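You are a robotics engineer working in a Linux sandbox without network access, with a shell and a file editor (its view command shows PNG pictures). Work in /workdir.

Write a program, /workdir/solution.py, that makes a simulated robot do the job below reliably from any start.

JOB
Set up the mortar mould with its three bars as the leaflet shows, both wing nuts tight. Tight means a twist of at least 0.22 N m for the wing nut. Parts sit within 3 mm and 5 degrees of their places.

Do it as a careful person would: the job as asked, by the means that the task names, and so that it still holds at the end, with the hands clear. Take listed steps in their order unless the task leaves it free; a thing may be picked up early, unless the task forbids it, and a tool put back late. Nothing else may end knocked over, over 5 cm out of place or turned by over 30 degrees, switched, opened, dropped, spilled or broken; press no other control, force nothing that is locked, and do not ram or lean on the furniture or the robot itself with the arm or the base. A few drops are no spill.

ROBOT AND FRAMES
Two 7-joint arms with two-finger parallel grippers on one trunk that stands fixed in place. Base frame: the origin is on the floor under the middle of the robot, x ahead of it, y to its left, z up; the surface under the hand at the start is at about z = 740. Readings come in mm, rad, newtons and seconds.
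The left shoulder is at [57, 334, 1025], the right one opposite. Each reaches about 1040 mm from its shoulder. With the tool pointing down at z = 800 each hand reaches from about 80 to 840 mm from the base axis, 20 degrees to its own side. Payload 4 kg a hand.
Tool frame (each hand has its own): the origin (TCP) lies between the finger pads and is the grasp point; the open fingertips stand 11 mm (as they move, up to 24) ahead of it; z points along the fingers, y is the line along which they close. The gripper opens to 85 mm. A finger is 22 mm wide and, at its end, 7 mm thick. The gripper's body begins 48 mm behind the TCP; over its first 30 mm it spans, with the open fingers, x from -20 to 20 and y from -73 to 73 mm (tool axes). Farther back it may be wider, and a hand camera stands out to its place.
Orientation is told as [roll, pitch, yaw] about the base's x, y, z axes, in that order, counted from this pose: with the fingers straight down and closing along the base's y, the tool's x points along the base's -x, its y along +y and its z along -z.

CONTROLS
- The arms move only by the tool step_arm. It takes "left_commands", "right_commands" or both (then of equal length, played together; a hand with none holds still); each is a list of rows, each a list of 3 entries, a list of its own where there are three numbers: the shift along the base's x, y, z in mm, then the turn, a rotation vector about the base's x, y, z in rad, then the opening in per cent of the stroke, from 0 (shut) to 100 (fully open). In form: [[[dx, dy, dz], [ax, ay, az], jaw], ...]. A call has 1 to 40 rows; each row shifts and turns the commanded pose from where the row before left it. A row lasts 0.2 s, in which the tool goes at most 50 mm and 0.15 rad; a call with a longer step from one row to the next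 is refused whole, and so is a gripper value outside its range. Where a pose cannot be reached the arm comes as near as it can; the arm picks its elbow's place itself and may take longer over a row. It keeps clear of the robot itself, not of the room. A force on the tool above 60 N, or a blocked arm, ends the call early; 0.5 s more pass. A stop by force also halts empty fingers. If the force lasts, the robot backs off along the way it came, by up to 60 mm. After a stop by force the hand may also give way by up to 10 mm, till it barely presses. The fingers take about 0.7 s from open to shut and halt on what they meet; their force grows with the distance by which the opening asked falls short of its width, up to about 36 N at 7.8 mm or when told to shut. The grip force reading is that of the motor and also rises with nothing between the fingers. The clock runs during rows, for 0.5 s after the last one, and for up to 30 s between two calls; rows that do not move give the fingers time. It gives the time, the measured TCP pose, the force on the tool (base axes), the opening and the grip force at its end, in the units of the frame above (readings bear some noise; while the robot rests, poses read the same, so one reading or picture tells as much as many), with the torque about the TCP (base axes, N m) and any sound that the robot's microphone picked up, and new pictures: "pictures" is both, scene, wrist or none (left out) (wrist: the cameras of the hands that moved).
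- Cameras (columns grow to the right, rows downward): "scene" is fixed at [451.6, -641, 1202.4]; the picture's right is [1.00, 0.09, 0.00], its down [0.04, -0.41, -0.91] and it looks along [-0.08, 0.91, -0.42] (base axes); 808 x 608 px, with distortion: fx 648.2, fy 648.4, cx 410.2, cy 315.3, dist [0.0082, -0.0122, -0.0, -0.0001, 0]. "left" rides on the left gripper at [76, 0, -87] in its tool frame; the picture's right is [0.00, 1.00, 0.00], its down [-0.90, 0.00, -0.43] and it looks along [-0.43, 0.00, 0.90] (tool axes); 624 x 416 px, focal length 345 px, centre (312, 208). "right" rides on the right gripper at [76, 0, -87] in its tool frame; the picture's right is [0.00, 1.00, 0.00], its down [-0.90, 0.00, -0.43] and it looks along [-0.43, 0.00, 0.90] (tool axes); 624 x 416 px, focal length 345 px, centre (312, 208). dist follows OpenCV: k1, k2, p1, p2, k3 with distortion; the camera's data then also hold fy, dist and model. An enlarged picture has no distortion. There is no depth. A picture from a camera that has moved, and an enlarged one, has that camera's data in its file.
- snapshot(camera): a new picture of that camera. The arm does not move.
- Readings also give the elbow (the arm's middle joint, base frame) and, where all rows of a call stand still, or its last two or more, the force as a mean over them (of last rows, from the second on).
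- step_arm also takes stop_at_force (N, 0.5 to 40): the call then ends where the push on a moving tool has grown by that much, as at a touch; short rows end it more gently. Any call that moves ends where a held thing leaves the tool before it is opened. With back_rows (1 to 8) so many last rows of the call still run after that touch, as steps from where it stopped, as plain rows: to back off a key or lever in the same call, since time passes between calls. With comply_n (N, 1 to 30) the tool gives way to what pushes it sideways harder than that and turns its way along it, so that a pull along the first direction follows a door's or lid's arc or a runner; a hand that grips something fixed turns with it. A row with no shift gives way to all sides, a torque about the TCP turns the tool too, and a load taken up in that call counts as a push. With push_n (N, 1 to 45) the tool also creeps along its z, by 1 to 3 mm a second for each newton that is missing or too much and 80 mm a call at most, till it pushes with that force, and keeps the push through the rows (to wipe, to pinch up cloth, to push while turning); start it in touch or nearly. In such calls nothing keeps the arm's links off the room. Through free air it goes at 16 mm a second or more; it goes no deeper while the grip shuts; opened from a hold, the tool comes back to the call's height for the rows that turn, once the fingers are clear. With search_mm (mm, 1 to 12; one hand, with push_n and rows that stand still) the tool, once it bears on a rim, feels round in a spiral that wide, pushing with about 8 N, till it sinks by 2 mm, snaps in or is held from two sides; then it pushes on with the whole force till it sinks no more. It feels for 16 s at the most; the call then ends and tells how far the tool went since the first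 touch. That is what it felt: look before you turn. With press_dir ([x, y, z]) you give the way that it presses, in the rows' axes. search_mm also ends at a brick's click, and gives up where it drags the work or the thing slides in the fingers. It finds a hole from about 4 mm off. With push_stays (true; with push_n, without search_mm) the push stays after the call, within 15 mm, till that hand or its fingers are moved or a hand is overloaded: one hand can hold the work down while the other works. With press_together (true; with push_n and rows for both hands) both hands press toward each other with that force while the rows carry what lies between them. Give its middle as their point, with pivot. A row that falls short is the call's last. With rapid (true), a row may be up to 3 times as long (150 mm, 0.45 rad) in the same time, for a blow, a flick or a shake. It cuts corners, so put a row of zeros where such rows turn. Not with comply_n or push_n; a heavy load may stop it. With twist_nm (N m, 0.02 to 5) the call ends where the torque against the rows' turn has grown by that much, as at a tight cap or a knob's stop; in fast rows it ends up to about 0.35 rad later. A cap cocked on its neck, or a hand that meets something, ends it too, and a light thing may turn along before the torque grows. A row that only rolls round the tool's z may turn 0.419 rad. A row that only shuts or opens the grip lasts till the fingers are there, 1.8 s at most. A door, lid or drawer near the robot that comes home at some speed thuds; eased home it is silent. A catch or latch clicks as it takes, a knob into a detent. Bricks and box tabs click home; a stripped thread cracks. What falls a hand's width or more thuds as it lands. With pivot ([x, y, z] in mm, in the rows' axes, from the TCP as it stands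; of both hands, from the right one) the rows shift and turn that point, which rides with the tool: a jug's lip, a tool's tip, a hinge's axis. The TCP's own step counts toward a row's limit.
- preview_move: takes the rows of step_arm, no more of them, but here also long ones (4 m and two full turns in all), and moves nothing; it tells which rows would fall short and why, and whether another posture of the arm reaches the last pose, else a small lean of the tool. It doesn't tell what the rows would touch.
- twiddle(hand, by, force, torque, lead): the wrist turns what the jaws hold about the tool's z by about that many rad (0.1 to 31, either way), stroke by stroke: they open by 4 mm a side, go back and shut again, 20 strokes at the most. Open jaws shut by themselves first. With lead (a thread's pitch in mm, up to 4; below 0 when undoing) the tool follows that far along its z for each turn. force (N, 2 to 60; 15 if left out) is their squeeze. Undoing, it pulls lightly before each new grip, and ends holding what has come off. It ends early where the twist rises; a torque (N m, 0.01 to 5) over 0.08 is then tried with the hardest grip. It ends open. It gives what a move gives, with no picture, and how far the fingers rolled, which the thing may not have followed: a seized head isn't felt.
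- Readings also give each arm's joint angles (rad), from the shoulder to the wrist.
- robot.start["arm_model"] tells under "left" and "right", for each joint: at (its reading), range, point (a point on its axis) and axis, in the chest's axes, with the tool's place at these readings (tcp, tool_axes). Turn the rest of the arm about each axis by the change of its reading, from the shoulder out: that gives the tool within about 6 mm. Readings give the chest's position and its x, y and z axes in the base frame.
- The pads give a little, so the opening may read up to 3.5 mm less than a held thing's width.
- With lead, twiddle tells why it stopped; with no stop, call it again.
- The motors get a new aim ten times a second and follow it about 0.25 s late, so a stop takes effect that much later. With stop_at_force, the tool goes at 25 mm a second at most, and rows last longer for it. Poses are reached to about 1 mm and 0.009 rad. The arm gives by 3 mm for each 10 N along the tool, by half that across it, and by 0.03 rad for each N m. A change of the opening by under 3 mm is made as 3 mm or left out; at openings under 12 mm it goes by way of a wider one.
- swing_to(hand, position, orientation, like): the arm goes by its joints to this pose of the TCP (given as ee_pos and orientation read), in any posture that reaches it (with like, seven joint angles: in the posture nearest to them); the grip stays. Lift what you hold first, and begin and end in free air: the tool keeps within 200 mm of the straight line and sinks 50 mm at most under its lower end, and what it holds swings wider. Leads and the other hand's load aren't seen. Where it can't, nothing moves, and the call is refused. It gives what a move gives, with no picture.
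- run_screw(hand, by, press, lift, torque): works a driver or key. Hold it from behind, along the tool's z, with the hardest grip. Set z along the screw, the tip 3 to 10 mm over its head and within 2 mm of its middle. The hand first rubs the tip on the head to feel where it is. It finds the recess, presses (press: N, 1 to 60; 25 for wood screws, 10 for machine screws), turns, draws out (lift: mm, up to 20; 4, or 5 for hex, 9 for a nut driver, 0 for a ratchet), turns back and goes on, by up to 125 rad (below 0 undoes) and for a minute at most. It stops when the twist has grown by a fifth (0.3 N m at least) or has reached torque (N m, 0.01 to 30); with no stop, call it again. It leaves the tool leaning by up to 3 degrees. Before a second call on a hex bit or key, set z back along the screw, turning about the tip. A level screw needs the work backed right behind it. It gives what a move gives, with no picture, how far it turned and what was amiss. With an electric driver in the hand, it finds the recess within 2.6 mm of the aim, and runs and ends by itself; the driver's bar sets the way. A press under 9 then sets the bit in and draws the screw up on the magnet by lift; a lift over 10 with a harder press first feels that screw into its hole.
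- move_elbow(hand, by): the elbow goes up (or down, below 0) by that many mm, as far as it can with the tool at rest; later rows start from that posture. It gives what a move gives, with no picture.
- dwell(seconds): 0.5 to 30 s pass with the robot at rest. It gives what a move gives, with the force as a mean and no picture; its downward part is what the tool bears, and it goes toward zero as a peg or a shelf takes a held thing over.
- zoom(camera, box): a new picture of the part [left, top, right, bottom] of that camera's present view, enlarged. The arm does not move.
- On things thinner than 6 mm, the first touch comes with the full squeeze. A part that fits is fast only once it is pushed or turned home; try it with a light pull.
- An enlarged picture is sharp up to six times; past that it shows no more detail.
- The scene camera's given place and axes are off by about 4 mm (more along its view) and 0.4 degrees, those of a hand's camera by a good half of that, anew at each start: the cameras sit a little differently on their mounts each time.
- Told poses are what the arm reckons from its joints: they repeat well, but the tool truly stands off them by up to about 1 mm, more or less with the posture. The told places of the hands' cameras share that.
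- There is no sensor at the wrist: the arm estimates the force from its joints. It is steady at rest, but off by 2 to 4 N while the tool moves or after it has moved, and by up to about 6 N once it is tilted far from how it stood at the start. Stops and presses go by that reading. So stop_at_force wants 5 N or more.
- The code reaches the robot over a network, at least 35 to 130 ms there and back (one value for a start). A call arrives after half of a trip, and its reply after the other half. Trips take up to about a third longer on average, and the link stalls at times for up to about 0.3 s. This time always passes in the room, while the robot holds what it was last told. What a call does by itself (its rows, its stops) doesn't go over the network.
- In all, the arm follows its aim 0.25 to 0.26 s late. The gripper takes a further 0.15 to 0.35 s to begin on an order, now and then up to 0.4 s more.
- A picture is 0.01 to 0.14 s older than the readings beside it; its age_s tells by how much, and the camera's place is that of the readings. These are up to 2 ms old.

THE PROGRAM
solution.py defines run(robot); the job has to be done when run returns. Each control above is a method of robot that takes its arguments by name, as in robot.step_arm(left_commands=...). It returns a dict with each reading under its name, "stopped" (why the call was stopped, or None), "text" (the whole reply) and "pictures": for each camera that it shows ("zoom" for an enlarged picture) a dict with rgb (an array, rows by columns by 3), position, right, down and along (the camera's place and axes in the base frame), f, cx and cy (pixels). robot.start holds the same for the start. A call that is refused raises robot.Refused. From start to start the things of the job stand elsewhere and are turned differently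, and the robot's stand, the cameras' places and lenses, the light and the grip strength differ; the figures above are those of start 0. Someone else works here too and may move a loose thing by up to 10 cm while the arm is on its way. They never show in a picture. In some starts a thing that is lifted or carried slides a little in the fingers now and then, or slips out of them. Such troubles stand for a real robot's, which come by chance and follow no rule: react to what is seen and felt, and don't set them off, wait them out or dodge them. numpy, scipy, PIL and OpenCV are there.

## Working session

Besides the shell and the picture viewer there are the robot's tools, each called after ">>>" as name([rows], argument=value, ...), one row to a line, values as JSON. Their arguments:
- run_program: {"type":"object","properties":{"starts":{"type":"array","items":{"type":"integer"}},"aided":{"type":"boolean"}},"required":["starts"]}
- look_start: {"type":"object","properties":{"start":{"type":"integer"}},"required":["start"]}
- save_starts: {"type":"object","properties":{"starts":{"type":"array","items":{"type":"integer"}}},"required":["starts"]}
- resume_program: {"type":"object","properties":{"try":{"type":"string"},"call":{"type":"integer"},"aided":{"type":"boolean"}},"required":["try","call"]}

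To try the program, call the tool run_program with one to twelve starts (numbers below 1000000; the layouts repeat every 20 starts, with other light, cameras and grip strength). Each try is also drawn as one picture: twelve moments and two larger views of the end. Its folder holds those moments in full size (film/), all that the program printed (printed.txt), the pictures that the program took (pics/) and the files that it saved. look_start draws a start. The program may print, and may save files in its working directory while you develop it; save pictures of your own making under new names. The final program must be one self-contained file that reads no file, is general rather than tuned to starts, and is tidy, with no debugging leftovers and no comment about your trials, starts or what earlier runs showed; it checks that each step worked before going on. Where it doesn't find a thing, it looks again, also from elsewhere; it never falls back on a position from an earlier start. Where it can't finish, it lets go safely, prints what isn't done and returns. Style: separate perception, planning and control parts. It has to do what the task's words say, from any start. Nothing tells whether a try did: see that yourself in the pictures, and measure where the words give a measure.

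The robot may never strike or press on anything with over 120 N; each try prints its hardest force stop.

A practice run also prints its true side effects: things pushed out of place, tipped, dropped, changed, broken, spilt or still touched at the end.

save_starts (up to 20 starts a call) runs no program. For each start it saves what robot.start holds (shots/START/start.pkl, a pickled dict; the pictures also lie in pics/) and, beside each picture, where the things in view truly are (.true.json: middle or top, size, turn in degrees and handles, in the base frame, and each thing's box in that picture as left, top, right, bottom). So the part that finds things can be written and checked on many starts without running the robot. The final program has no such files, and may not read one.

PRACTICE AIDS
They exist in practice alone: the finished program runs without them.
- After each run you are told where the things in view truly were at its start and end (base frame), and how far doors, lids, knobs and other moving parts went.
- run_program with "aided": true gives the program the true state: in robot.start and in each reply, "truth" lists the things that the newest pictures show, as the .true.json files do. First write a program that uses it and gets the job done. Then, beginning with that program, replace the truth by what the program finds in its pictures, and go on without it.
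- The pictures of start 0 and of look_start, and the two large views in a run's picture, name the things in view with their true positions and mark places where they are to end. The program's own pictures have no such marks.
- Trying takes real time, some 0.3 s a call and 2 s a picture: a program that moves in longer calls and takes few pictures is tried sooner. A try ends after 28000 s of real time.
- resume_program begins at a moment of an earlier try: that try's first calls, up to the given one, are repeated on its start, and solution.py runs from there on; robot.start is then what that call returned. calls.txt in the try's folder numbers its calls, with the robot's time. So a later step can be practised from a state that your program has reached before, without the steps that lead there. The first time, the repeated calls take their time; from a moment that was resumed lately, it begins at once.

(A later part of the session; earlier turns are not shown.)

>>> run_program(starts=[0,2,6,13])

```text
start 0: the program ran to its end; ended at 574 s after 258 calls; force stops 0; side effects: none; picture: runs/021_start0/film.png
truly, at the start (base frame, mm): mould base middle [516.0, 250.0, 788.0], turned -84.0 degrees; grooved wall middle [373.0, 548.0, 760.0], turned -71.0 degrees; grooved wall middle [444.0, 570.0, 760.0], turned -94.0 degrees; brass divider middle [323.0, 109.0, 766.0], turned -89.0 degrees; brass divider middle [324.0, 65.0, 766.0], turned -89.0 degrees; brass divider middle [324.0, 21.0, 766.0], turned -89.0 degrees; brass divider middle [325.0, -23.0, 766.0], turned -89.0 degrees; red hopper frame middle [610.0, 574.0, 748.0], turned -88.0 degrees; blue bar guide middle [419.0, 248.0, 746.0], turned -90.0 degrees; black collared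 bar middle [595.0, -29.0, 788.0], turned -97.0 degrees; yellow collared bar middle [588.0, -83.0, 788.0], turned -97.0 degrees; black collared bar middle [602.0, 26.0, 788.0], turned -97.0 degrees; wing nut middle [391.0, 83.0, 748.0], turned 108.0 degrees; wing nut middle [370.0, -115.0, 748.0], turned -126.0 degrees; bar holder middle [595.0, -29.0, 756.0], turned -97.0 degrees; leaflet middle [825.0, 236.0, 873.0], turned -81.0 degrees
truly, at the end (base frame, mm): mould base middle [516.0, 250.0, 788.0], turned -84.0 degrees; grooved wall middle [542.0, 253.0, 772.0], turned 96.0 degrees; grooved wall middle [490.0, 248.0, 772.0], turned -84.0 degrees; brass divider middle [510.0, 322.0, 772.0], turned -85.0 degrees; brass divider middle [514.0, 274.0, 772.0], turned -85.0 degrees; brass divider middle [519.0, 226.0, 772.0], turned -84.0 degrees; brass divider middle [523.0, 179.0, 772.0], turned -85.0 degrees; red hopper frame middle [516.0, 250.0, 800.0], turned -84.0 degrees; blue bar guide middle [516.0, 251.0, 814.0], turned -85.0 degrees; black collared bar middle [595.0, -29.0, 788.0], turned -97.0 degrees; yellow collared bar middle [588.0, -83.0, 788.0], turned -97.0 degrees; black collared bar middle [602.0, 26.0, 788.0], turned -97.0 degrees; wing nut middle [391.0, 83.0, 748.0], turned 108.0 degrees; wing nut middle [370.0, -115.0, 748.0], turned -126.0 degrees
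Setback with the hopper frame: the hopper frame is not where it was.
Setback with the hopper frame: the hopper frame stands 3 mm above its seat.
Setback with a wing nut, tight: the wing nut is not where it was.
Setback with a wing nut, tight: the wing nut is not where it was.
Setback with a wing nut, tight: the wing nut is not where it was.
Setback with a wing nut, tight: the wing nut is not where it was.
Setback with a wing nut, tight: the wing nut is not where it was.
Not done: a wing nut, tight; a wing nut, tight; the black bar in its hole; the yellow bar in its hole; the black bar in its hole

start 2: the program ran to its end; ended at 526 s after 218 calls; force stops 0; side effects: none; picture: runs/021_start2/film.png
truly, at the start (base frame, mm): mould base middle [501.0, 158.0, 788.0], turned -119.0 degrees; grooved wall middle [318.0, 484.0, 760.0], turned -83.0 degrees; grooved wall middle [389.0, 418.0, 760.0], turned 85.0 degrees; brass divider middle [359.0, -34.0, 766.0], turned -61.0 degrees; brass divider middle [380.0, -73.0, 766.0], turned -61.0 degrees; brass divider middle [401.0, -111.0, 766.0], turned -61.0 degrees; brass divider middle [422.0, -150.0, 766.0], turned -61.0 degrees; red hopper frame middle [486.0, 459.0, 748.0], turned -105.0 degrees; blue bar guide middle [283.0, 174.0, 746.0], turned -74.0 degrees; black collared bar middle [566.0, -136.0, 788.0], turned -86.0 degrees; yellow collared bar middle [570.0, -191.0, 788.0], turned -86.0 degrees; black collared bar middle [562.0, -82.0, 788.0], turned -86.0 degrees; wing nut middle [511.0, -265.0, 748.0], turned 17.0 degrees; wing nut middle [307.0, -226.0, 748.0], turned 109.0 degrees; divider holder middle [390.0, -92.0, 749.0], turned -61.0 degrees; bar holder middle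 [566.0, -136.0, 756.0], turned -86.0 degrees
truly, at the end (base frame, mm): mould base middle [501.0, 158.0, 788.0], turned -119.0 degrees; grooved wall middle [524.0, 146.0, 772.0], turned 61.0 degrees; grooved wall middle [478.0, 171.0, 772.0], turned -119.0 degrees; brass divider middle [466.0, 95.0, 772.0], turned -119.0 degrees; brass divider middle [536.0, 221.0, 772.0], turned -119.0 degrees; brass divider middle [490.0, 137.0, 772.0], turned -119.0 degrees; brass divider middle [512.0, 179.0, 772.0], turned -118.0 degrees; red hopper frame middle [500.0, 158.0, 800.0], turned -119.0 degrees; blue bar guide middle [283.0, 174.0, 746.0], turned -74.0 degrees; black collared bar middle [566.0, -136.0, 788.0], turned -86.0 degrees; yellow collared bar middle [570.0, -191.0, 788.0], turned -86.0 degrees; black collared bar middle [562.0, -82.0, 788.0], turned -86.0 degrees; wing nut middle [511.0, -265.0, 748.0], turned 17.0 degrees; wing nut middle [307.0, -226.0, 748.0], turned 109.0 degrees
Setback with the bar guide: the mould is not where it was.
Setback with the bar guide: the mould is not where it was.
Setback with the bar guide: the mould is not where it was.
Setback with the bar guide: the mould is not where it was.
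Setback with the bar guide: the mould is not where it was.
Not done: the bar guide; a wing nut, tight; a wing nut, tight; the black bar in its hole; the yellow bar in its hole; the black bar in its hole

start 6: the program ran to its end; ended at 256 s after 82 calls; force stops 0; side effects: none; picture: runs/021_start6/film.png
truly, at the start (base frame, mm): mould base middle [548.0, 31.0, 788.0], turned -88.0 degrees; grooved wall middle [380.0, 110.0, 760.0], turned 62.0 degrees; grooved wall middle [475.0, 412.0, 760.0], turned 94.0 degrees; brass divider middle [429.0, -210.0, 766.0], turned -109.0 degrees; brass divider middle [415.0, -251.0, 766.0], turned -109.0 degrees; brass divider middle [400.0, -293.0, 766.0], turned -109.0 degrees; brass divider middle [386.0, -334.0, 766.0], turned -109.0 degrees; red hopper frame middle [605.0, 354.0, 748.0], turned -91.0 degrees; blue bar guide middle [465.0, -10.0, 746.0], turned -90.0 degrees; black collared bar middle [594.0, -220.0, 788.0], turned -104.0 degrees; yellow collared bar middle [581.0, -274.0, 788.0], turned -104.0 degrees; black collared bar middle [607.0, -167.0, 788.0], turned -104.0 degrees; wing nut middle [669.0, -208.0, 748.0], turned -98.0 degrees; wing nut middle [655.0, 9.0, 748.0], turned 36.0 degrees; divider holder middle [407.0, -272.0, 749.0], turned -109.0 degrees; bar holder middle [594.0, -220.0, 756.0], turned -104.0 degrees
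truly, at the end (base frame, mm): mould base middle [548.0, 31.0, 788.0], turned -88.0 degrees; grooved wall middle [380.0, 110.0, 760.0], turned 62.0 degrees; grooved wall middle [475.0, 412.0, 760.0], turned 94.0 degrees; brass divider middle [429.0, -210.0, 766.0], turned -109.0 degrees; brass divider middle [415.0, -251.0, 766.0], turned -109.0 degrees; brass divider middle [400.0, -293.0, 766.0], turned -109.0 degrees; brass divider middle [386.0, -334.0, 766.0], turned -109.0 degrees; red hopper frame middle [605.0, 354.0, 748.0], turned -91.0 degrees; blue bar guide middle [465.0, -10.0, 746.0], turned -90.0 degrees; black collared bar middle [594.0, -220.0, 788.0], turned -104.0 degrees; yellow collared bar middle [581.0, -274.0, 788.0], turned -104.0 degrees; black collared bar middle [607.0, -167.0, 788.0], turned -104.0 degrees; wing nut middle [669.0, -208.0, 748.0], turned -98.0 degrees; wing nut middle [655.0, 9.0, 748.0], turned 36.0 degrees; divider holder middle [407.0, -272.0, 749.0], turned -109.0 degrees; bar holder middle [594.0, -220.0, 756.0], turned -104.0 degrees
Setback with a wall on its pins: the wall is not where it was.
Setback with a wall on its pins: the wall is not where it was.
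Setback with a wall on its pins: the wall is not where it was.
Setback with a wall on its pins: the wall is not where it was.
Setback with a wall on its pins: the wall is not where it was.
Not done: a wall on its pins; a wall on its pins; a divider in its grooves; a divider in its grooves; a divider in its grooves; a divider in its grooves; the hopper frame; the bar guide; a wing nut, tight; a wing nut, tight; the black bar in its hole; the yellow bar in its hole; the black bar in its hole

start 13: the program ran to its end; ended at 608 s after 268 calls; force stops 0; side effects: none; picture: runs/021_start13/film.png
truly, at the start (base frame, mm): mould base middle [538.0, 211.0, 788.0], turned -87.0 degrees; grooved wall middle [385.0, 462.0, 760.0], turned -122.0 degrees; grooved wall middle [238.0, 330.0, 760.0], turned -96.0 degrees; brass divider middle [363.0, -39.0, 766.0], turned -74.0 degrees; brass divider middle [375.0, -81.0, 766.0], turned -74.0 degrees; brass divider middle [387.0, -123.0, 766.0], turned -74.0 degrees; brass divider middle [398.0, -166.0, 766.0], turned -74.0 degrees; red hopper frame middle [521.0, 496.0, 748.0], turned -76.0 degrees; blue bar guide middle [343.0, 155.0, 746.0], turned 117.0 degrees; black collared bar middle [554.0, -20.0, 788.0], turned -100.0 degrees; yellow collared bar middle [545.0, -74.0, 788.0], turned -100.0 degrees; black collared bar middle [564.0, 34.0, 788.0], turned -100.0 degrees; wing nut middle [474.0, -228.0, 748.0], turned -30.0 degrees; wing nut middle [746.0, -28.0, 748.0], turned 125.0 degrees; divider holder middle [381.0, -102.0, 749.0], turned -74.0 degrees; bar holder middle [554.0, -20.0, 756.0], turned -100.0 degrees
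truly, at the end (base frame, mm): mould base middle [538.0, 211.0, 788.0], turned -87.0 degrees; grooved wall middle [512.0, 210.0, 772.0], turned -87.0 degrees; grooved wall middle [564.0, 212.0, 772.0], turned 93.0 degrees; brass divider middle [534.0, 283.0, 772.0], turned -87.0 degrees; brass divider middle [539.0, 187.0, 772.0], turned -87.0 degrees; brass divider middle [541.0, 139.0, 772.0], turned -87.0 degrees; brass divider middle [537.0, 235.0, 772.0], turned -87.0 degrees; red hopper frame middle [538.0, 211.0, 800.0], turned -87.0 degrees; blue bar guide middle [537.0, 211.0, 814.0], turned 93.0 degrees; black collared bar middle [554.0, -20.0, 788.0], turned -100.0 degrees; yellow collared bar middle [545.0, -74.0, 788.0], turned -100.0 degrees; black collared bar middle [564.0, 34.0, 788.0], turned -100.0 degrees; wing nut middle [474.0, -228.0, 748.0], turned -30.0 degrees; wing nut middle [746.0, -28.0, 748.0], turned 125.0 degrees
Setback with the hopper frame: the hopper frame stands 6 mm above its seat.
Setback with a wing nut, tight: the mould is not where it was.
Setback with a wing nut, tight: the mould is not where it was.
Setback with a wing nut, tight: the mould is not where it was.
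Setback with a wing nut, tight: the mould is not where it was.
Setback with a wing nut, tight: the mould is not where it was.
Not done: a wing nut, tight; a wing nut, tight; the black bar in its hole; the yellow bar in its hole; the black bar in its hole
```

```bash
cd /workdir; for s in 0 2 6 13; do echo "--- $s"; W=210 ./lg runs/021_start$s | grep -v "^left\|^right" > /tmp/l$s; grep -n -B3 "PRINT Setback" /tmp/l$s | head -14; grep "search\|elbow\|~" /tmp/l$s | cut -c1-330 | head -6; done
```

```text
--- 0
101-130 278s plan 0.2s hopper frame left 0.00 grip[0.0 0.0 24.0 | 180.0 0.0 180.0] 0
102-132 282s #66 follow hopper frame sup 0.88 n393 [-0.3 -0.2 0.9 -0. 0.9 -0.4]
103-134 285s #67 follow hopper frame sup 0.05 n376 [ 0.1 4.6 0.3 -0. 0. -0.4]
104:134 285s PRINT Setback with the hopper frame: the hopper frame is not where it was.
--
119-162 342s #76 follow_mould mould sup 0.78 n658 [-0.2 0.6 -0.5 -0.1 0.6 -0.4]
120-162 342s #77 above_seat hopper frame sup 0.74 n313 [-0.3 0.5 1.1 71.8 0.5 5.3]
121-162 342s above_seat hopper frame 3.15
122:162 342s PRINT Setback with the hopper frame: the hopper frame stands 3 mm above its seat.
--
154-204 410s plan 1.8s wing nut right 0.93 grip[-0.0 17.6 26.4 | -180.0 -50.0 -90.0] 31
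155-204 410s plan 0.1s wing nut left 0.00 grip[0.0 0.0 27.4 | 180.0 0.0 180.0] 0
156-207 425s #98 follow wing nut sup 0.00 n0 [0. 0. 0. 0. 0. 0.]
157:207 425s PRINT Setback with a wing nut, tight: the wing nut is not where it was.
258 574s cpu 52.40 elbow y 541.90 edge 730.00
--- 2
125-160 358s == the bar guide
126-160 358s plan 0.3s bar guide right 0.50 grip[0.0 0.0 27.4 | 180.0 0.0 -0.0] 0
127-163 370s #82 follow_mould mould sup 0.00 n0 [0. 0. 0. 0. 0. 0.]
128:163 370s PRINT Setback with the bar guide: the mould is not where it was.
--
132-173 393s revised in 1s; lost []
133-173 393s plan 0.3s bar guide right 0.52 grip[0.0 0.0 27.4 | 180.0 0.0 -0.0] 0
134-176 408s #83 follow_mould mould sup 0.00 n0 [0. 0. 0. 0. 0. 0.]
135:176 408s PRINT Setback with the bar guide: the mould is not where it was.
--
139-186 431s revised in 1s; lost []
140-186 431s plan 0.3s bar guide right 0.52 grip[0.0 0.0 27.4 | 180.0 0.0 -0.0] 0
141-189 445s #84 follow_mould mould sup 0.00 n0 [0. 0. 0. 0. 0. 0.]
142:189 445s PRINT Setback with the bar guide: the mould is not where it was.
28 114s elbow {'hand': 'left', 'by': 80.51006746669862} [199.9, 500.0, 1383.1]
46 150s elbow {'hand': 'left', 'by': 30.95719375229379} [133.9, 516.1, 1395.0]
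105 262s search ['the left tool went since the first touch: [0.3, 0.2, -0.5]'] [489.4, 137.3, 803.3]
152 345s elbow {'hand': 'left', 'by': 19.42592243735737} [295.2, 309.0, 1373.1]
172 393s elbow {'hand': 'left', 'by': 53.13386930592617} [277.0, 326.3, 1385.1]
185 431s elbow {'hand': 'left', 'by': 51.90014867953934} [276.0, 323.9, 1386.0]
--- 6
7-25 99s #1 follow_mould mould sup 0.98 n33 [ 1.3 0.3 1. 0. 0.2 -7. ]
8-27 105s #2 follow wall sup 0.00 n0 [0. 0. 0. 0. 0. 0.]
9-27 105s #3 follow wall sup 0.00 n0 [0. 0. 0. 0. 0. 0.]
10:27 105s PRINT Setback with a wall on its pins: the wall is not where it was.
--
15-37 128s plan 0.5s wall right 0.00 grip[0.0 0.0 39.5 | 180.0 0.0 -0.0] 0
16-40 142s #4 follow wall sup 0.00 n0 [0. 0. 0. 0. 0. 0.]
17-40 142s #5 follow wall sup 0.00 n0 [0. 0. 0. 0. 0. 0.]
18:40 142s PRINT Setback with a wall on its pins: the wall is not where it was.
--
23-50 164s plan 0.5s wall right 0.00 grip[0.0 0.0 39.5 | 180.0 0.0 -0.0] 0
24-53 178s #6 follow wall sup 0.00 n0 [0. 0. 0. 0. 0. 0.]
25-53 178s #7 follow wall sup 0.00 n0 [0. 0. 0. 0. 0. 0.]
26:53 178s PRINT Setback with a wall on its pins: the wall is not where it was.
36 128s elbow {'hand': 'left', 'by': 41.906253882003256} [218.0, 316.0, 1414.1]
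49 164s elbow {'hand': 'left', 'by': 33.92185804947641} [218.2, 316.1, 1415.1]
62 200s elbow {'hand': 'left', 'by': 33.260000228835366} [217.1, 315.0, 1414.9]
75 236s elbow {'hand': 'left', 'by': 32.617773778759386} [221.9, 322.1, 1412.9]
82 256s cpu 36.31 elbow y 375.90 edge 535.00
--- 13
114-151 315s #74 follow_mould mould sup 0.68 n658 [-0.8 0.2 -0.6 0.5 0.4 -0.5]
115-151 315s #75 above_seat hopper frame sup 0.67 n386 [ 0. -0.2 3.1 -2.1 23.9 -3.9]
116-151 315s above_seat hopper frame 6.06
117:151 315s PRINT Setback with the hopper frame: the hopper frame stands 6 mm above its seat.
--
147-190 381s == a wing nut, tight
148-190 381s plan 0.0s wing nut right 0.33 grip[0.0 0.0 27.4 | 180.0 0.0 180.0] 7
149-193 393s #96 follow_mould mould sup 0.00 n0 [0. 0. 0. 0. 0. 0.]
150:193 393s PRINT Setback with a wing nut, tight: the mould is not where it was.
--
154-203 418s revised in 1s; lost []
155-203 418s plan 0.0s wing nut right 0.31 grip[0.0 0.0 27.4 | 180.0 0.0 180.0] 0
156-206 433s #97 follow_mould mould sup 0.00 n0 [0. 0. 0. 0. 0. 0.]
157:206 433s PRINT Setback with a wing nut, tight: the mould is not where it was.
133 288s elbow {'hand': 'left', 'by': 23.454643518068593} [280.9, 488.0, 1346.1]
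202 418s elbow {'hand': 'left', 'by': 38.346490627884094} [286.9, 348.0, 1377.9]
215 458s elbow {'hand': 'left', 'by': 46.52855052464193} [288.9, 345.0, 1377.1]
228 498s elbow {'hand': 'left', 'by': 45.37957479254786} [288.1, 347.1, 1378.0]
261 584s elbow {'hand': 'left', 'by': 46.46930092084099} [288.2, 344.9, 1377.9]
268 608s cpu 51.40 elbow y 560.00 edge 690.00
```

```bash
cd /workdir; wc -l src/*.py dev/*.py; cat src/50_planning.py
```

```text
  125 src/10_geometry.py
  141 src/20_shapes.py
  124 src/25_models.py
  192 src/30_vision.py
  120 src/35_search.py
  248 src/40_bench.py
  285 src/50_planning.py
  125 src/60_arm.py
  329 src/70_job.py
    8 src/90_main.py
    9 dev/ed.py
   96 dev/harness.py
   52 dev/lib0.py
   44 dev/load.py
   29 dev/meas.py
   12 dev/mont.py
   16 dev/t_offline.py
 1955 total


# ======================================================================================
# Planning: reach, clearance, routes and grips
# ======================================================================================

DOWN = pose(axes=np.diag([-1.0, 1.0, -1.0]))


def raised(frame, height):
    return shift(z=height) @ frame


class Reach:
    """Where an arm's wrist can go, with the elbow up and leaning a little outward."""

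    UPPER_ARM, FOREARM, HAND = 420.8, 314.4, 309.5
    LEAN = 10 * DEG

    def __init__(self, start, side):
        self.model = start["arm_model"][side]
        self.chest = pose(start["chest position"], np.array(start["chest axes"]).T)
        self.shoulder = apply(self.chest, np.mean(self.model["point"][1:2], axis=0))
        self.sign = 1 if side == "left" else -1
        self.leftmost = self.shoulder[1]

    def wrist(self, tool):
        """The wrist's distance from the shoulder, its bend and the axis that it bends about."""
        way = tool[:3, 3] - self.HAND * tool[:3, 2] - self.shoulder
        span, ahead = np.linalg.norm(way), unit(way)
        up = unit(Z - ahead * ahead[2])
        outward = np.cos(self.LEAN) * up + self.sign * np.sin(self.LEAN) * np.cross(up, ahead)
        cosine = np.clip((self.UPPER_ARM ** 2 + span ** 2 - self.FOREARM ** 2)
                         / (2 * self.UPPER_ARM * span), -1, 1)
        elbow = self.UPPER_ARM * (cosine * ahead + np.sqrt(1 - cosine ** 2) * outward)
        forearm = unit(way - elbow)
        return span, np.arccos(forearm @ tool[:3, 2]), unit(np.cross(forearm, tool[:3, 2]))

    def roll(self, tool):
        """The last joint's angle about the tool's z; it cannot pass through half a turn."""
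        hinge = self.wrist(tool)[2]
        return np.arctan2(-hinge @ tool[:3, 0], -hinge @ tool[:3, 1])

    def sag(self, tool, elbow):
        """How much higher the elbow could stand with the tool where it is."""
        ahead = unit(tool[:3, 3] - self.HAND * tool[:3, 2] - self.shoulder)
        spoke = elbow - self.shoulder - ahead * ((elbow - self.shoulder) @ ahead)
        return np.linalg.norm(spoke) * np.linalg.norm(ahead[:2]) - spoke[2]

    def strain(self, tool):
        """0 for an easy pose, 1 at the edge of what the arm can do."""
        span, bend, _ = self.wrist(tool)
        return max(0.0, (span - 640) / 85, (320 - span) / 65, (bend - 1.7) / 0.3,
                   (0.7 - bend) / 0.45, (abs(self.roll(tool)) - 2.5) / 0.75)

    def path(self, start, goal, joint):
        """Poses on the way, turning the way round that the last joint allows."""
        first = self.roll(start)
        first = self.sign * joint + wrap(first - self.sign * joint)
        last = self.roll(goal)
        tilt = np.cross(start[:3, 2], goal[:3, 2])
        tilt = unit(tilt) * np.arctan2(np.linalg.norm(tilt), start[:3, 2] @ goal[:3, 2])
        count = 2 + int(distance(start, goal) / 60 + (abs(last - first) + np.linalg.norm(tilt)) / 0.3)
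        poses = []
        for part in np.arange(1, count + 1) / count:
            tool = turn(part * tilt) @ start
            tool[:3, 3] = start[:3, 3] + part * (goal[:3, 3] - start[:3, 3])
            poses.append(tool @ turn((first + part * (last - first) - self.roll(tool)) * Z))
        return poses

    def eased(self, tool):
        """The pose, moved sideways as far as it takes to bring it well within reach."""
        tool = shift(y=min(0.0, self.leftmost - tool[1, 3])) @ tool
        way = tool[:3, 3] - self.HAND * tool[:3, 2] - self.shoulder
        span = np.clip(np.linalg.norm(way), 300.0, 712.0)
        outward = np.sqrt(max(span ** 2 - way[2] ** 2, 0.0)) - np.linalg.norm(way[:2])
        return pose(outward * unit(way * (1, 1, 0))) @ tool


@lru_cache(maxsize=None)
def hand_solids(opening):
    """The hand's bodies, each with the berth that it is to be given."""
    return ([(solid, 0.0) for solid in finger_solids(opening)]
            + [(solid, 6.0) for solid in WRIST_SOLIDS])


class Room:
    """The free room above the table and short of its left end, between the given things."""

    def __init__(self, table, left_end, things):
        self.table, self.left_end = table, left_end
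        self.points = np.vstack([thing.skin() for thing in things] + [(0, 0, 0)])
        self.big = [solid for thing in things for solid in thing.solids()
                    if np.ptp(solid.corners, axis=0)[:2].min() > 40]

    def clearance(self, tool, opening, load=()):
        """How far the hand, with its load (solids in the tool frame), is from touching anything."""
        bodies = hand_solids(round(opening)) + [(solid, 0.0) for solid in load]
        points = apply(inverse(tool), self.points[np.abs(self.points - tool[:3, 3]).max(axis=1) < 260])
        corners = apply(tool, np.vstack([solid.corners for solid, _ in bodies]))
        berths = np.concatenate([[berth] * len(solid.corners) for solid, berth in bodies])
        least = min(60.0, (corners[:, 2] - self.table - berths).min(), self.left_end - corners[:, 1].max(),
                    *((big.gap(corners) - berths).min() for big in self.big))
        for solid, berth in bodies:
            low, high = solid.corners.min(axis=0) - 30, solid.corners.max(axis=0) + 30
            near = points[np.all((points > low) & (points < high), axis=1)]
            least = min(least, solid.gap(near).min(initial=60.0) - berth)
        return least

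    def resting_places(self, shape, rest, spots, near):
        """Poses in which a shape can be left on one of the handiest of the bare spots."""
        gaps = np.array([np.linalg.norm((self.points - spot)[:, :2], axis=1).min() for spot in spots])
        cost = (np.linalg.norm(spots - near, axis=1) / 300 + np.maximum(110 - gaps, 0) / 20
                + np.linalg.norm((spots[:, :2] - (450, 50)) / (150, 400), axis=1) ** 2)
        frames = [level(*spot, yaw * DEG) @ rest for spot in spots[np.argsort(cost)[:20:4]]
                  for yaw in range(0, 360, 30)]
        return [frame for frame in frames
                if min(solid.gap(self.points).min() for solid in shape.solids_at(frame)) > 20]


def in_steps(poses, step=25.0):
    """The poses with others between them."""
    result = []
    for start, goal in zip(poses, poses[1:]):
        count = 1 + int(max(distance(start, goal), 140 * angle_between(start, goal)) / step)
        for part in np.arange(1, count + 1) / count:
            result.append(pose(place_of(start) + part * (place_of(goal) - place_of(start)),
                               (turn(part * turn_between(start, goal)) @ start)[:3, :3]))
    return result


def route(reach, start, goal, joint, room, opening, load=()):
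    """Up, across and down, as low as leaves everything a good berth. None if there is no such way."""
    top = max(start[2, 3], goal[2, 3])
    for rise in (0, 15, 30, 50, 75, 100, 130, 170, 220, 280):
        first, last = (reach.eased(raised(end, top + rise - end[2, 3])) for end in (start, goal))
        across = [first] + [reach.eased(tool) for tool in reach.path(first, last, joint)]
        if all(room.clearance(tool, opening, load) > 12 for tool in in_steps(across)):
            return [raised(start, min(20.0, first[2, 3] - start[2, 3])), *across,
                    raised(goal, min(20.0, last[2, 3] - goal[2, 3])), goal]
    return None


@dataclass
class Grip:
    """hold is the tool's pose in the thing's frame; the jaws come at the opening."""
    hold: np.ndarray
    width: float
    opening: float
    cost: float

    @property
    def release(self):
        return self.width + 8.0


def pinch(centre, yaw, tilt, width, floor):
    """The tool round the centre, closing across the yaw, leaning by the tilt about the line that
    it closes along, and as deep as brings the pads' lowest corner to the height floor."""
    tool = level(*centre, yaw) @ DOWN @ turn(tilt * Y)
    corner = centre[2] + fingertip(width) * tool[2, 2] - 11.0 * abs(tool[2, 0])
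    return tool @ shift(z=(floor - corner) / tool[2, 2])


def top_grips(width, height, floor, yaws, offsets=(0,), tilts=(0, 10, 20, 30), spare=16.0):
    return [Grip(pinch((side * offset, 0, height), yaw * DEG, lean * tilt * DEG, width, floor),
                 width, width + spare, offset / 40 + tilt / 25)
            for yaw in yaws for offset in offsets for side in ((-1, 1) if offset else (1,))
            for tilt in tilts for lean in ((-1, 1) if tilt else (1,))]


def corner_grips(rest, contact, width, tilts, spare=12.0):
    """Grips on a thing that lies as rest says, with the low corner of the pads round the contact
    point. The hand leans toward the thing's top, so that leaning it back stands the thing up."""
    grips, top = [], rest[:3, 2]
    for yaw, tilt in itertools.product(np.arctan2(top[1], top[0]) + np.array([0, np.pi]), tilts):
        lean = tilt * DEG * np.sign((turn(yaw * Z) @ DOWN)[:3, 0] @ -top)
        tool = level(*apply(rest, contact), yaw) @ DOWN @ turn(lean * Y)
        tool = tool @ shift(x=np.sign(tool[2, 0]) * 6.0 * min(1.0, tilt / 30))
        lowest = tool[2, 3] + fingertip(width) * tool[2, 2] - 11.0 * abs(tool[2, 0])
        hold = inverse(rest) @ tool @ shift(z=(1.5 - lowest) / tool[2, 2])
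        grips.append(Grip(hold, width, width + spare, abs(tilt - 40) / 40))
    return grips


# Grips for building a part in, and further ones for standing it up or moving it on the table.
LEANS = (0, 15, 30, 35, 40, 45, 50, 55)
BAR_GRIPS = top_grips(17.0, 68, 61, range(0, 360, 30), tilts=(0, 15, 30)) + corner_grips(
    LYING_BAR, (0, 0, 67), 17.0, LEANS)
GRIPS = {
    WALL: top_grips(12.0, 28, 15, (0, 180), (0, 20, 40)),
    DIVIDER: top_grips(8.0, 34, 27, (90, 270), tilts=(0, 10, 20)),
    FRAME: top_grips(56.0, 10, 4, (0, 180), (0, 20, 40)),
    GUIDE: top_grips(18.0, 8, 3, (0, 180), (0, 20, 40)),
    NUT: top_grips(2 * BOSS_RADIUS, 8, 3, (0, 180), tilts=(0,), spare=14.0),
    BLACK_BAR: BAR_GRIPS,
    YELLOW_BAR: BAR_GRIPS,
}
RIGHTING_GRIPS = {
    NUT: corner_grips(LYING_NUT, (0, 0, 19.5), 39.6, LEANS),
    DIVIDER: corner_grips(LYING_DIVIDER, (0, 0, 26), 46.7, LEANS),
}


@dataclass
class Transfer:
    """Which hand takes which thing with which grip, and to which of the poses it may end in."""
    thing: Thing
    side: str
    grip: Grip
    goal: int
    cost: float


def plan_transfer(reaches, thing, grips, goals, room, lift, entry):
    """The easiest way to take the thing up by lift and to set it down from entry above a goal."""
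    def strain(side, tool, height):
        return max(reaches[side].strain(raised(tool, up)) for up in (0, height))

    def cramp(frame, grip, wide):
        """What it costs that the hand has little room; without end if it has none."""
        least = min(room.clearance(raised(frame @ grip.hold, up), opening)
                    for up, opening in ((0, grip.width), (0, wide), (20, wide)))
        return max(0.0, 2.4 - least) if least > 0.8 else np.inf

    options = []
    for grip in grips:
        taking = {side: strain(side, thing.frame @ grip.hold, lift) for side in reaches}
        cost = grip.cost + cramp(thing.frame, grip, grip.opening) if min(taking.values()) < 1 else np.inf
        for side, (index, goal) in itertools.product(reaches, enumerate(goals)):
            if cost < np.inf and taking[side] < 1:
                setting = strain(side, goal @ grip.hold, entry)
                if setting < 1:
                    options.append(Transfer(thing, side, grip, index,
                                            cost + 2 * (taking[side] ** 2 + setting ** 2)))
    best = None
    for option in sorted(options, key=lambda option: option.cost):
        if best and best.cost <= option.cost:
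            break
        option.cost += cramp(goals[option.goal], option.grip, option.grip.release)
        if option.cost < (best.cost if best else np.inf):
            best = option
    return best


CLEAR_OF_WINGS = 48.0


def plan_strokes(reach, room, tool):
    """The tool, turned about its z to where it has most ease and room for half a turn onward."""
    def trouble(start):
        least = min(room.clearance(raised(start, 4) @ turn(angle * Z), CLEAR_OF_WINGS)
                    for angle in np.linspace(0, np.pi, 7))
        off = abs(reach.roll(start) + np.pi / 2)
        return off + max(0.0, 6.0 - least) + 100 * (off > 1.1)
    return min((tool @ turn(angle * DEG * Z) for angle in range(0, 360, 10)), key=trouble)


@dataclass
class Step:
    """One part to build in. Its seats, in the base's frame, are all equally right; the marks are
    the parts that show where they are. It meets the mould at entry above its seat, and may be let
    go once it is depth further in."""
    title: str
    shape: Shape
    seats: list
    marks: tuple
    entry: float
    depth: float


def seats_at(x, z, ways=2):
    return [level(x, 0, z, way * 2 * np.pi / ways) for way in range(ways)]


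STEPS = (
    [Step("a wall on its pins", WALL, [level(0, y, PLATE_TOP, yaw)], (BASE,), 12, 12)
     for y, yaw in ((PIN_Y, np.pi), (-PIN_Y, 0))]
    + [Step("a divider in its grooves", DIVIDER, seats_at(x, PLATE_TOP), (WALL,), 40, 18) for x in GROOVES]
    + [Step("the hopper frame", FRAME, seats_at(0, WALL_TOP), (BASE, WALL), 44, 44),
       Step("the bar guide", GUIDE, seats_at(0, FRAME_TOP), (BASE, FRAME), 28, 28)]
    + [Step("a wing nut, tight", NUT, seats_at(x, GUIDE_TOP, 12), (BASE, FRAME, GUIDE), 16, 7)
       for x in (-STUD_X, STUD_X)]
    + [Step(f"the {shape.name} in its hole", shape, seats_at(x, GUIDE_TOP - COLLAR_LOW, 12), (GUIDE,), 58, 40)
       for shape, x in zip((BLACK_BAR, YELLOW_BAR, BLACK_BAR), BAR_HOLES)])
```

```bash
cd /workdir; cat src/60_arm.py
```

```text
# ======================================================================================
# Control: one arm with its gripper and camera
# ======================================================================================

ROW_SHIFT, ROW_TURN, ROLL_TURN, MOST_ROWS = 40.0, 0.14, 0.4, 40
USUAL_POSTURE = [0.0, 0.4, 0.0, 1.5, 0.0, 1.3, 0.0]


class Setback(Exception):
    """A step did not work out; it may be tried again."""


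class Arm:
    def __init__(self, robot, side):
        self.robot, self.side = robot, side
        self.reach = Reach(robot.start, side)
        self.read(robot.start)
        self.aim, self.jaw = self.tool, 100.0
        self.load = self.grip = self.hold = self.origin = None
        picture = robot.start["pictures"][side]
        axes = np.column_stack([picture[key] for key in ("right", "down", "along")])
        told = pose(picture["position"], Rotation.from_matrix(axes).as_matrix())
        self.camera = Camera(inverse(self.tool) @ told)

    def read(self, reply):
        value = lambda name: reply[f"{self.side}_{name}"]
        axes = Rotation.from_euler("xyz", value("orientation")).as_matrix()
        self.tool = pose(value("ee_pos"), axes) @ DOWN
        self.joints, self.elbow = np.array(value("joint angles")), np.array(value("elbow"))
        self.force, self.moment = np.array(value("ft_force")), np.array(value("moment"))
        self.opening, self.squeeze = value("opening"), value("finger_force")
        self.stopped, self.text = reply["stopped"], reply["text"]

    def call(self, control, **arguments):
        try:
            self.read(getattr(self.robot, control)(**arguments))
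        except self.robot.Refused as refusal:
            raise Setback(f"the {self.side} arm refused: {refusal}") from None

    def swing(self, goal):
        """Goes by the joints, and ends with the elbow up."""
        angles = Rotation.from_matrix((goal @ inverse(DOWN))[:3, :3]).as_euler("xyz")
        self.call("swing_to", hand=self.side, position=place_of(goal).tolist(), orientation=angles.tolist(),
                  like=USUAL_POSTURE)
        self.aim = self.tool

    def keep_elbow_up(self):
        """The elbow drifts outward as the arm works, and would come near what stands beside it."""
        sag = self.reach.sag(self.tool, self.elbow)
        if sag > 20:
            self.call("move_elbow", hand=self.side, by=float(sag - 3))

    def rows(self, poses, pace=ROW_SHIFT, swing=ROW_TURN):
        rows, last = [], self.aim
        for goal in poses:
            move, spin = goal[:3, 3] - last[:3, 3], turn_between(last, goal)
            count = max(1, int(np.ceil(max(np.linalg.norm(move) / pace,
                                           np.linalg.norm(spin) / swing) - 1e-6)))
            rows += [[(move / count).tolist(), (spin / count).tolist(), self.jaw]] * count
            last = goal
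        return rows

    def play(self, rows, **options):
        """Runs the rows. Tells whether they ran to their end, and not to a touch or twist asked for."""
        for first in range(0, len(rows), MOST_ROWS):
            part = rows[first:first + MOST_ROWS]
            self.call("step_arm", **{f"{self.side}_commands": part}, **options)
            short, dropped = "out of reach" in self.text, self.load and not self.holding()
            if self.stopped or short or dropped:
                self.aim = self.tool
                if dropped or short or not {"stop_at_force", "twist_nm"} & set(options):
                    reason = f"the {self.load.name} slipped out" if dropped else self.stopped or "out of reach"
                    raise Setback(f"the {self.side} arm stopped: {reason}")
                return False
            for move, spin, _ in part:
                self.aim = pose(self.aim[:3, 3] + move, (turn(spin) @ self.aim)[:3, :3])
        return True

    def holding(self):
        return abs(self.opening - self.grip.width + 1.0) < 4.0 and "left the tool" not in (self.stopped or "")

    def move(self, *poses, pace=ROW_SHIFT, swing=ROW_TURN, **options):
        """Goes through the poses and waits at the last one until the arm has settled."""
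        return self.play(self.rows([*poses, poses[-1], poses[-1]], pace, swing), **options)

    def trim(self, goal):
        """Moves until the measured pose is as near to the goal as the arm's steps allow."""
        for _ in range(3):
            if (np.abs(goal[:3, 3] - self.tool[:3, 3]).max() < 0.6
                    and np.abs(turn_between(self.tool, goal)).max() < 0.006):
                break
            self.aim = self.tool
            self.move(goal, pace=10)

    def rest(self, rows=2, **options):
        return self.play([[[0, 0, 0], [0, 0, 0], self.jaw]] * rows, **options)

    def set_jaws(self, opening):
        self.jaw = float(np.clip(100 * opening / FULL_OPENING, 0, 100))

    def work_jaws(self, opening):
        self.set_jaws(opening)
        self.rest(3)

    def roll(self, angle, pace=ROLL_TURN, **options):
        """Turns about the tool's z, clockwise as seen from behind."""
        count = int(np.ceil(abs(angle) / pace))
        return self.play([[[0, 0, 0], (self.aim[:3, 2] * angle / count).tolist(), self.jaw]] * count, **options)

    def view(self, picture):
        return View(picture, self.tool, self.camera, self.opening)

    def look(self):
        return self.view(self.robot.snapshot(camera=self.side)["pictures"][self.side])

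    def zoom(self, view, points, margin=12):
        """An enlarged picture of the part of the present view that holds the points."""
        pixels = view.pixels(points)
        low, high = pixels.min(axis=0) - margin, pixels.max(axis=0) + margin
        size = view.size * np.clip(np.max((high - low) / view.size), 1 / 5, 1)
        corner = np.clip((low + high - size) / 2, 0, view.size - size)
        box = [int(round(number)) for number in (*corner, *(corner + size))]
        return self.view(self.robot.zoom(camera=self.side, box=box)["pictures"]["zoom"])
```

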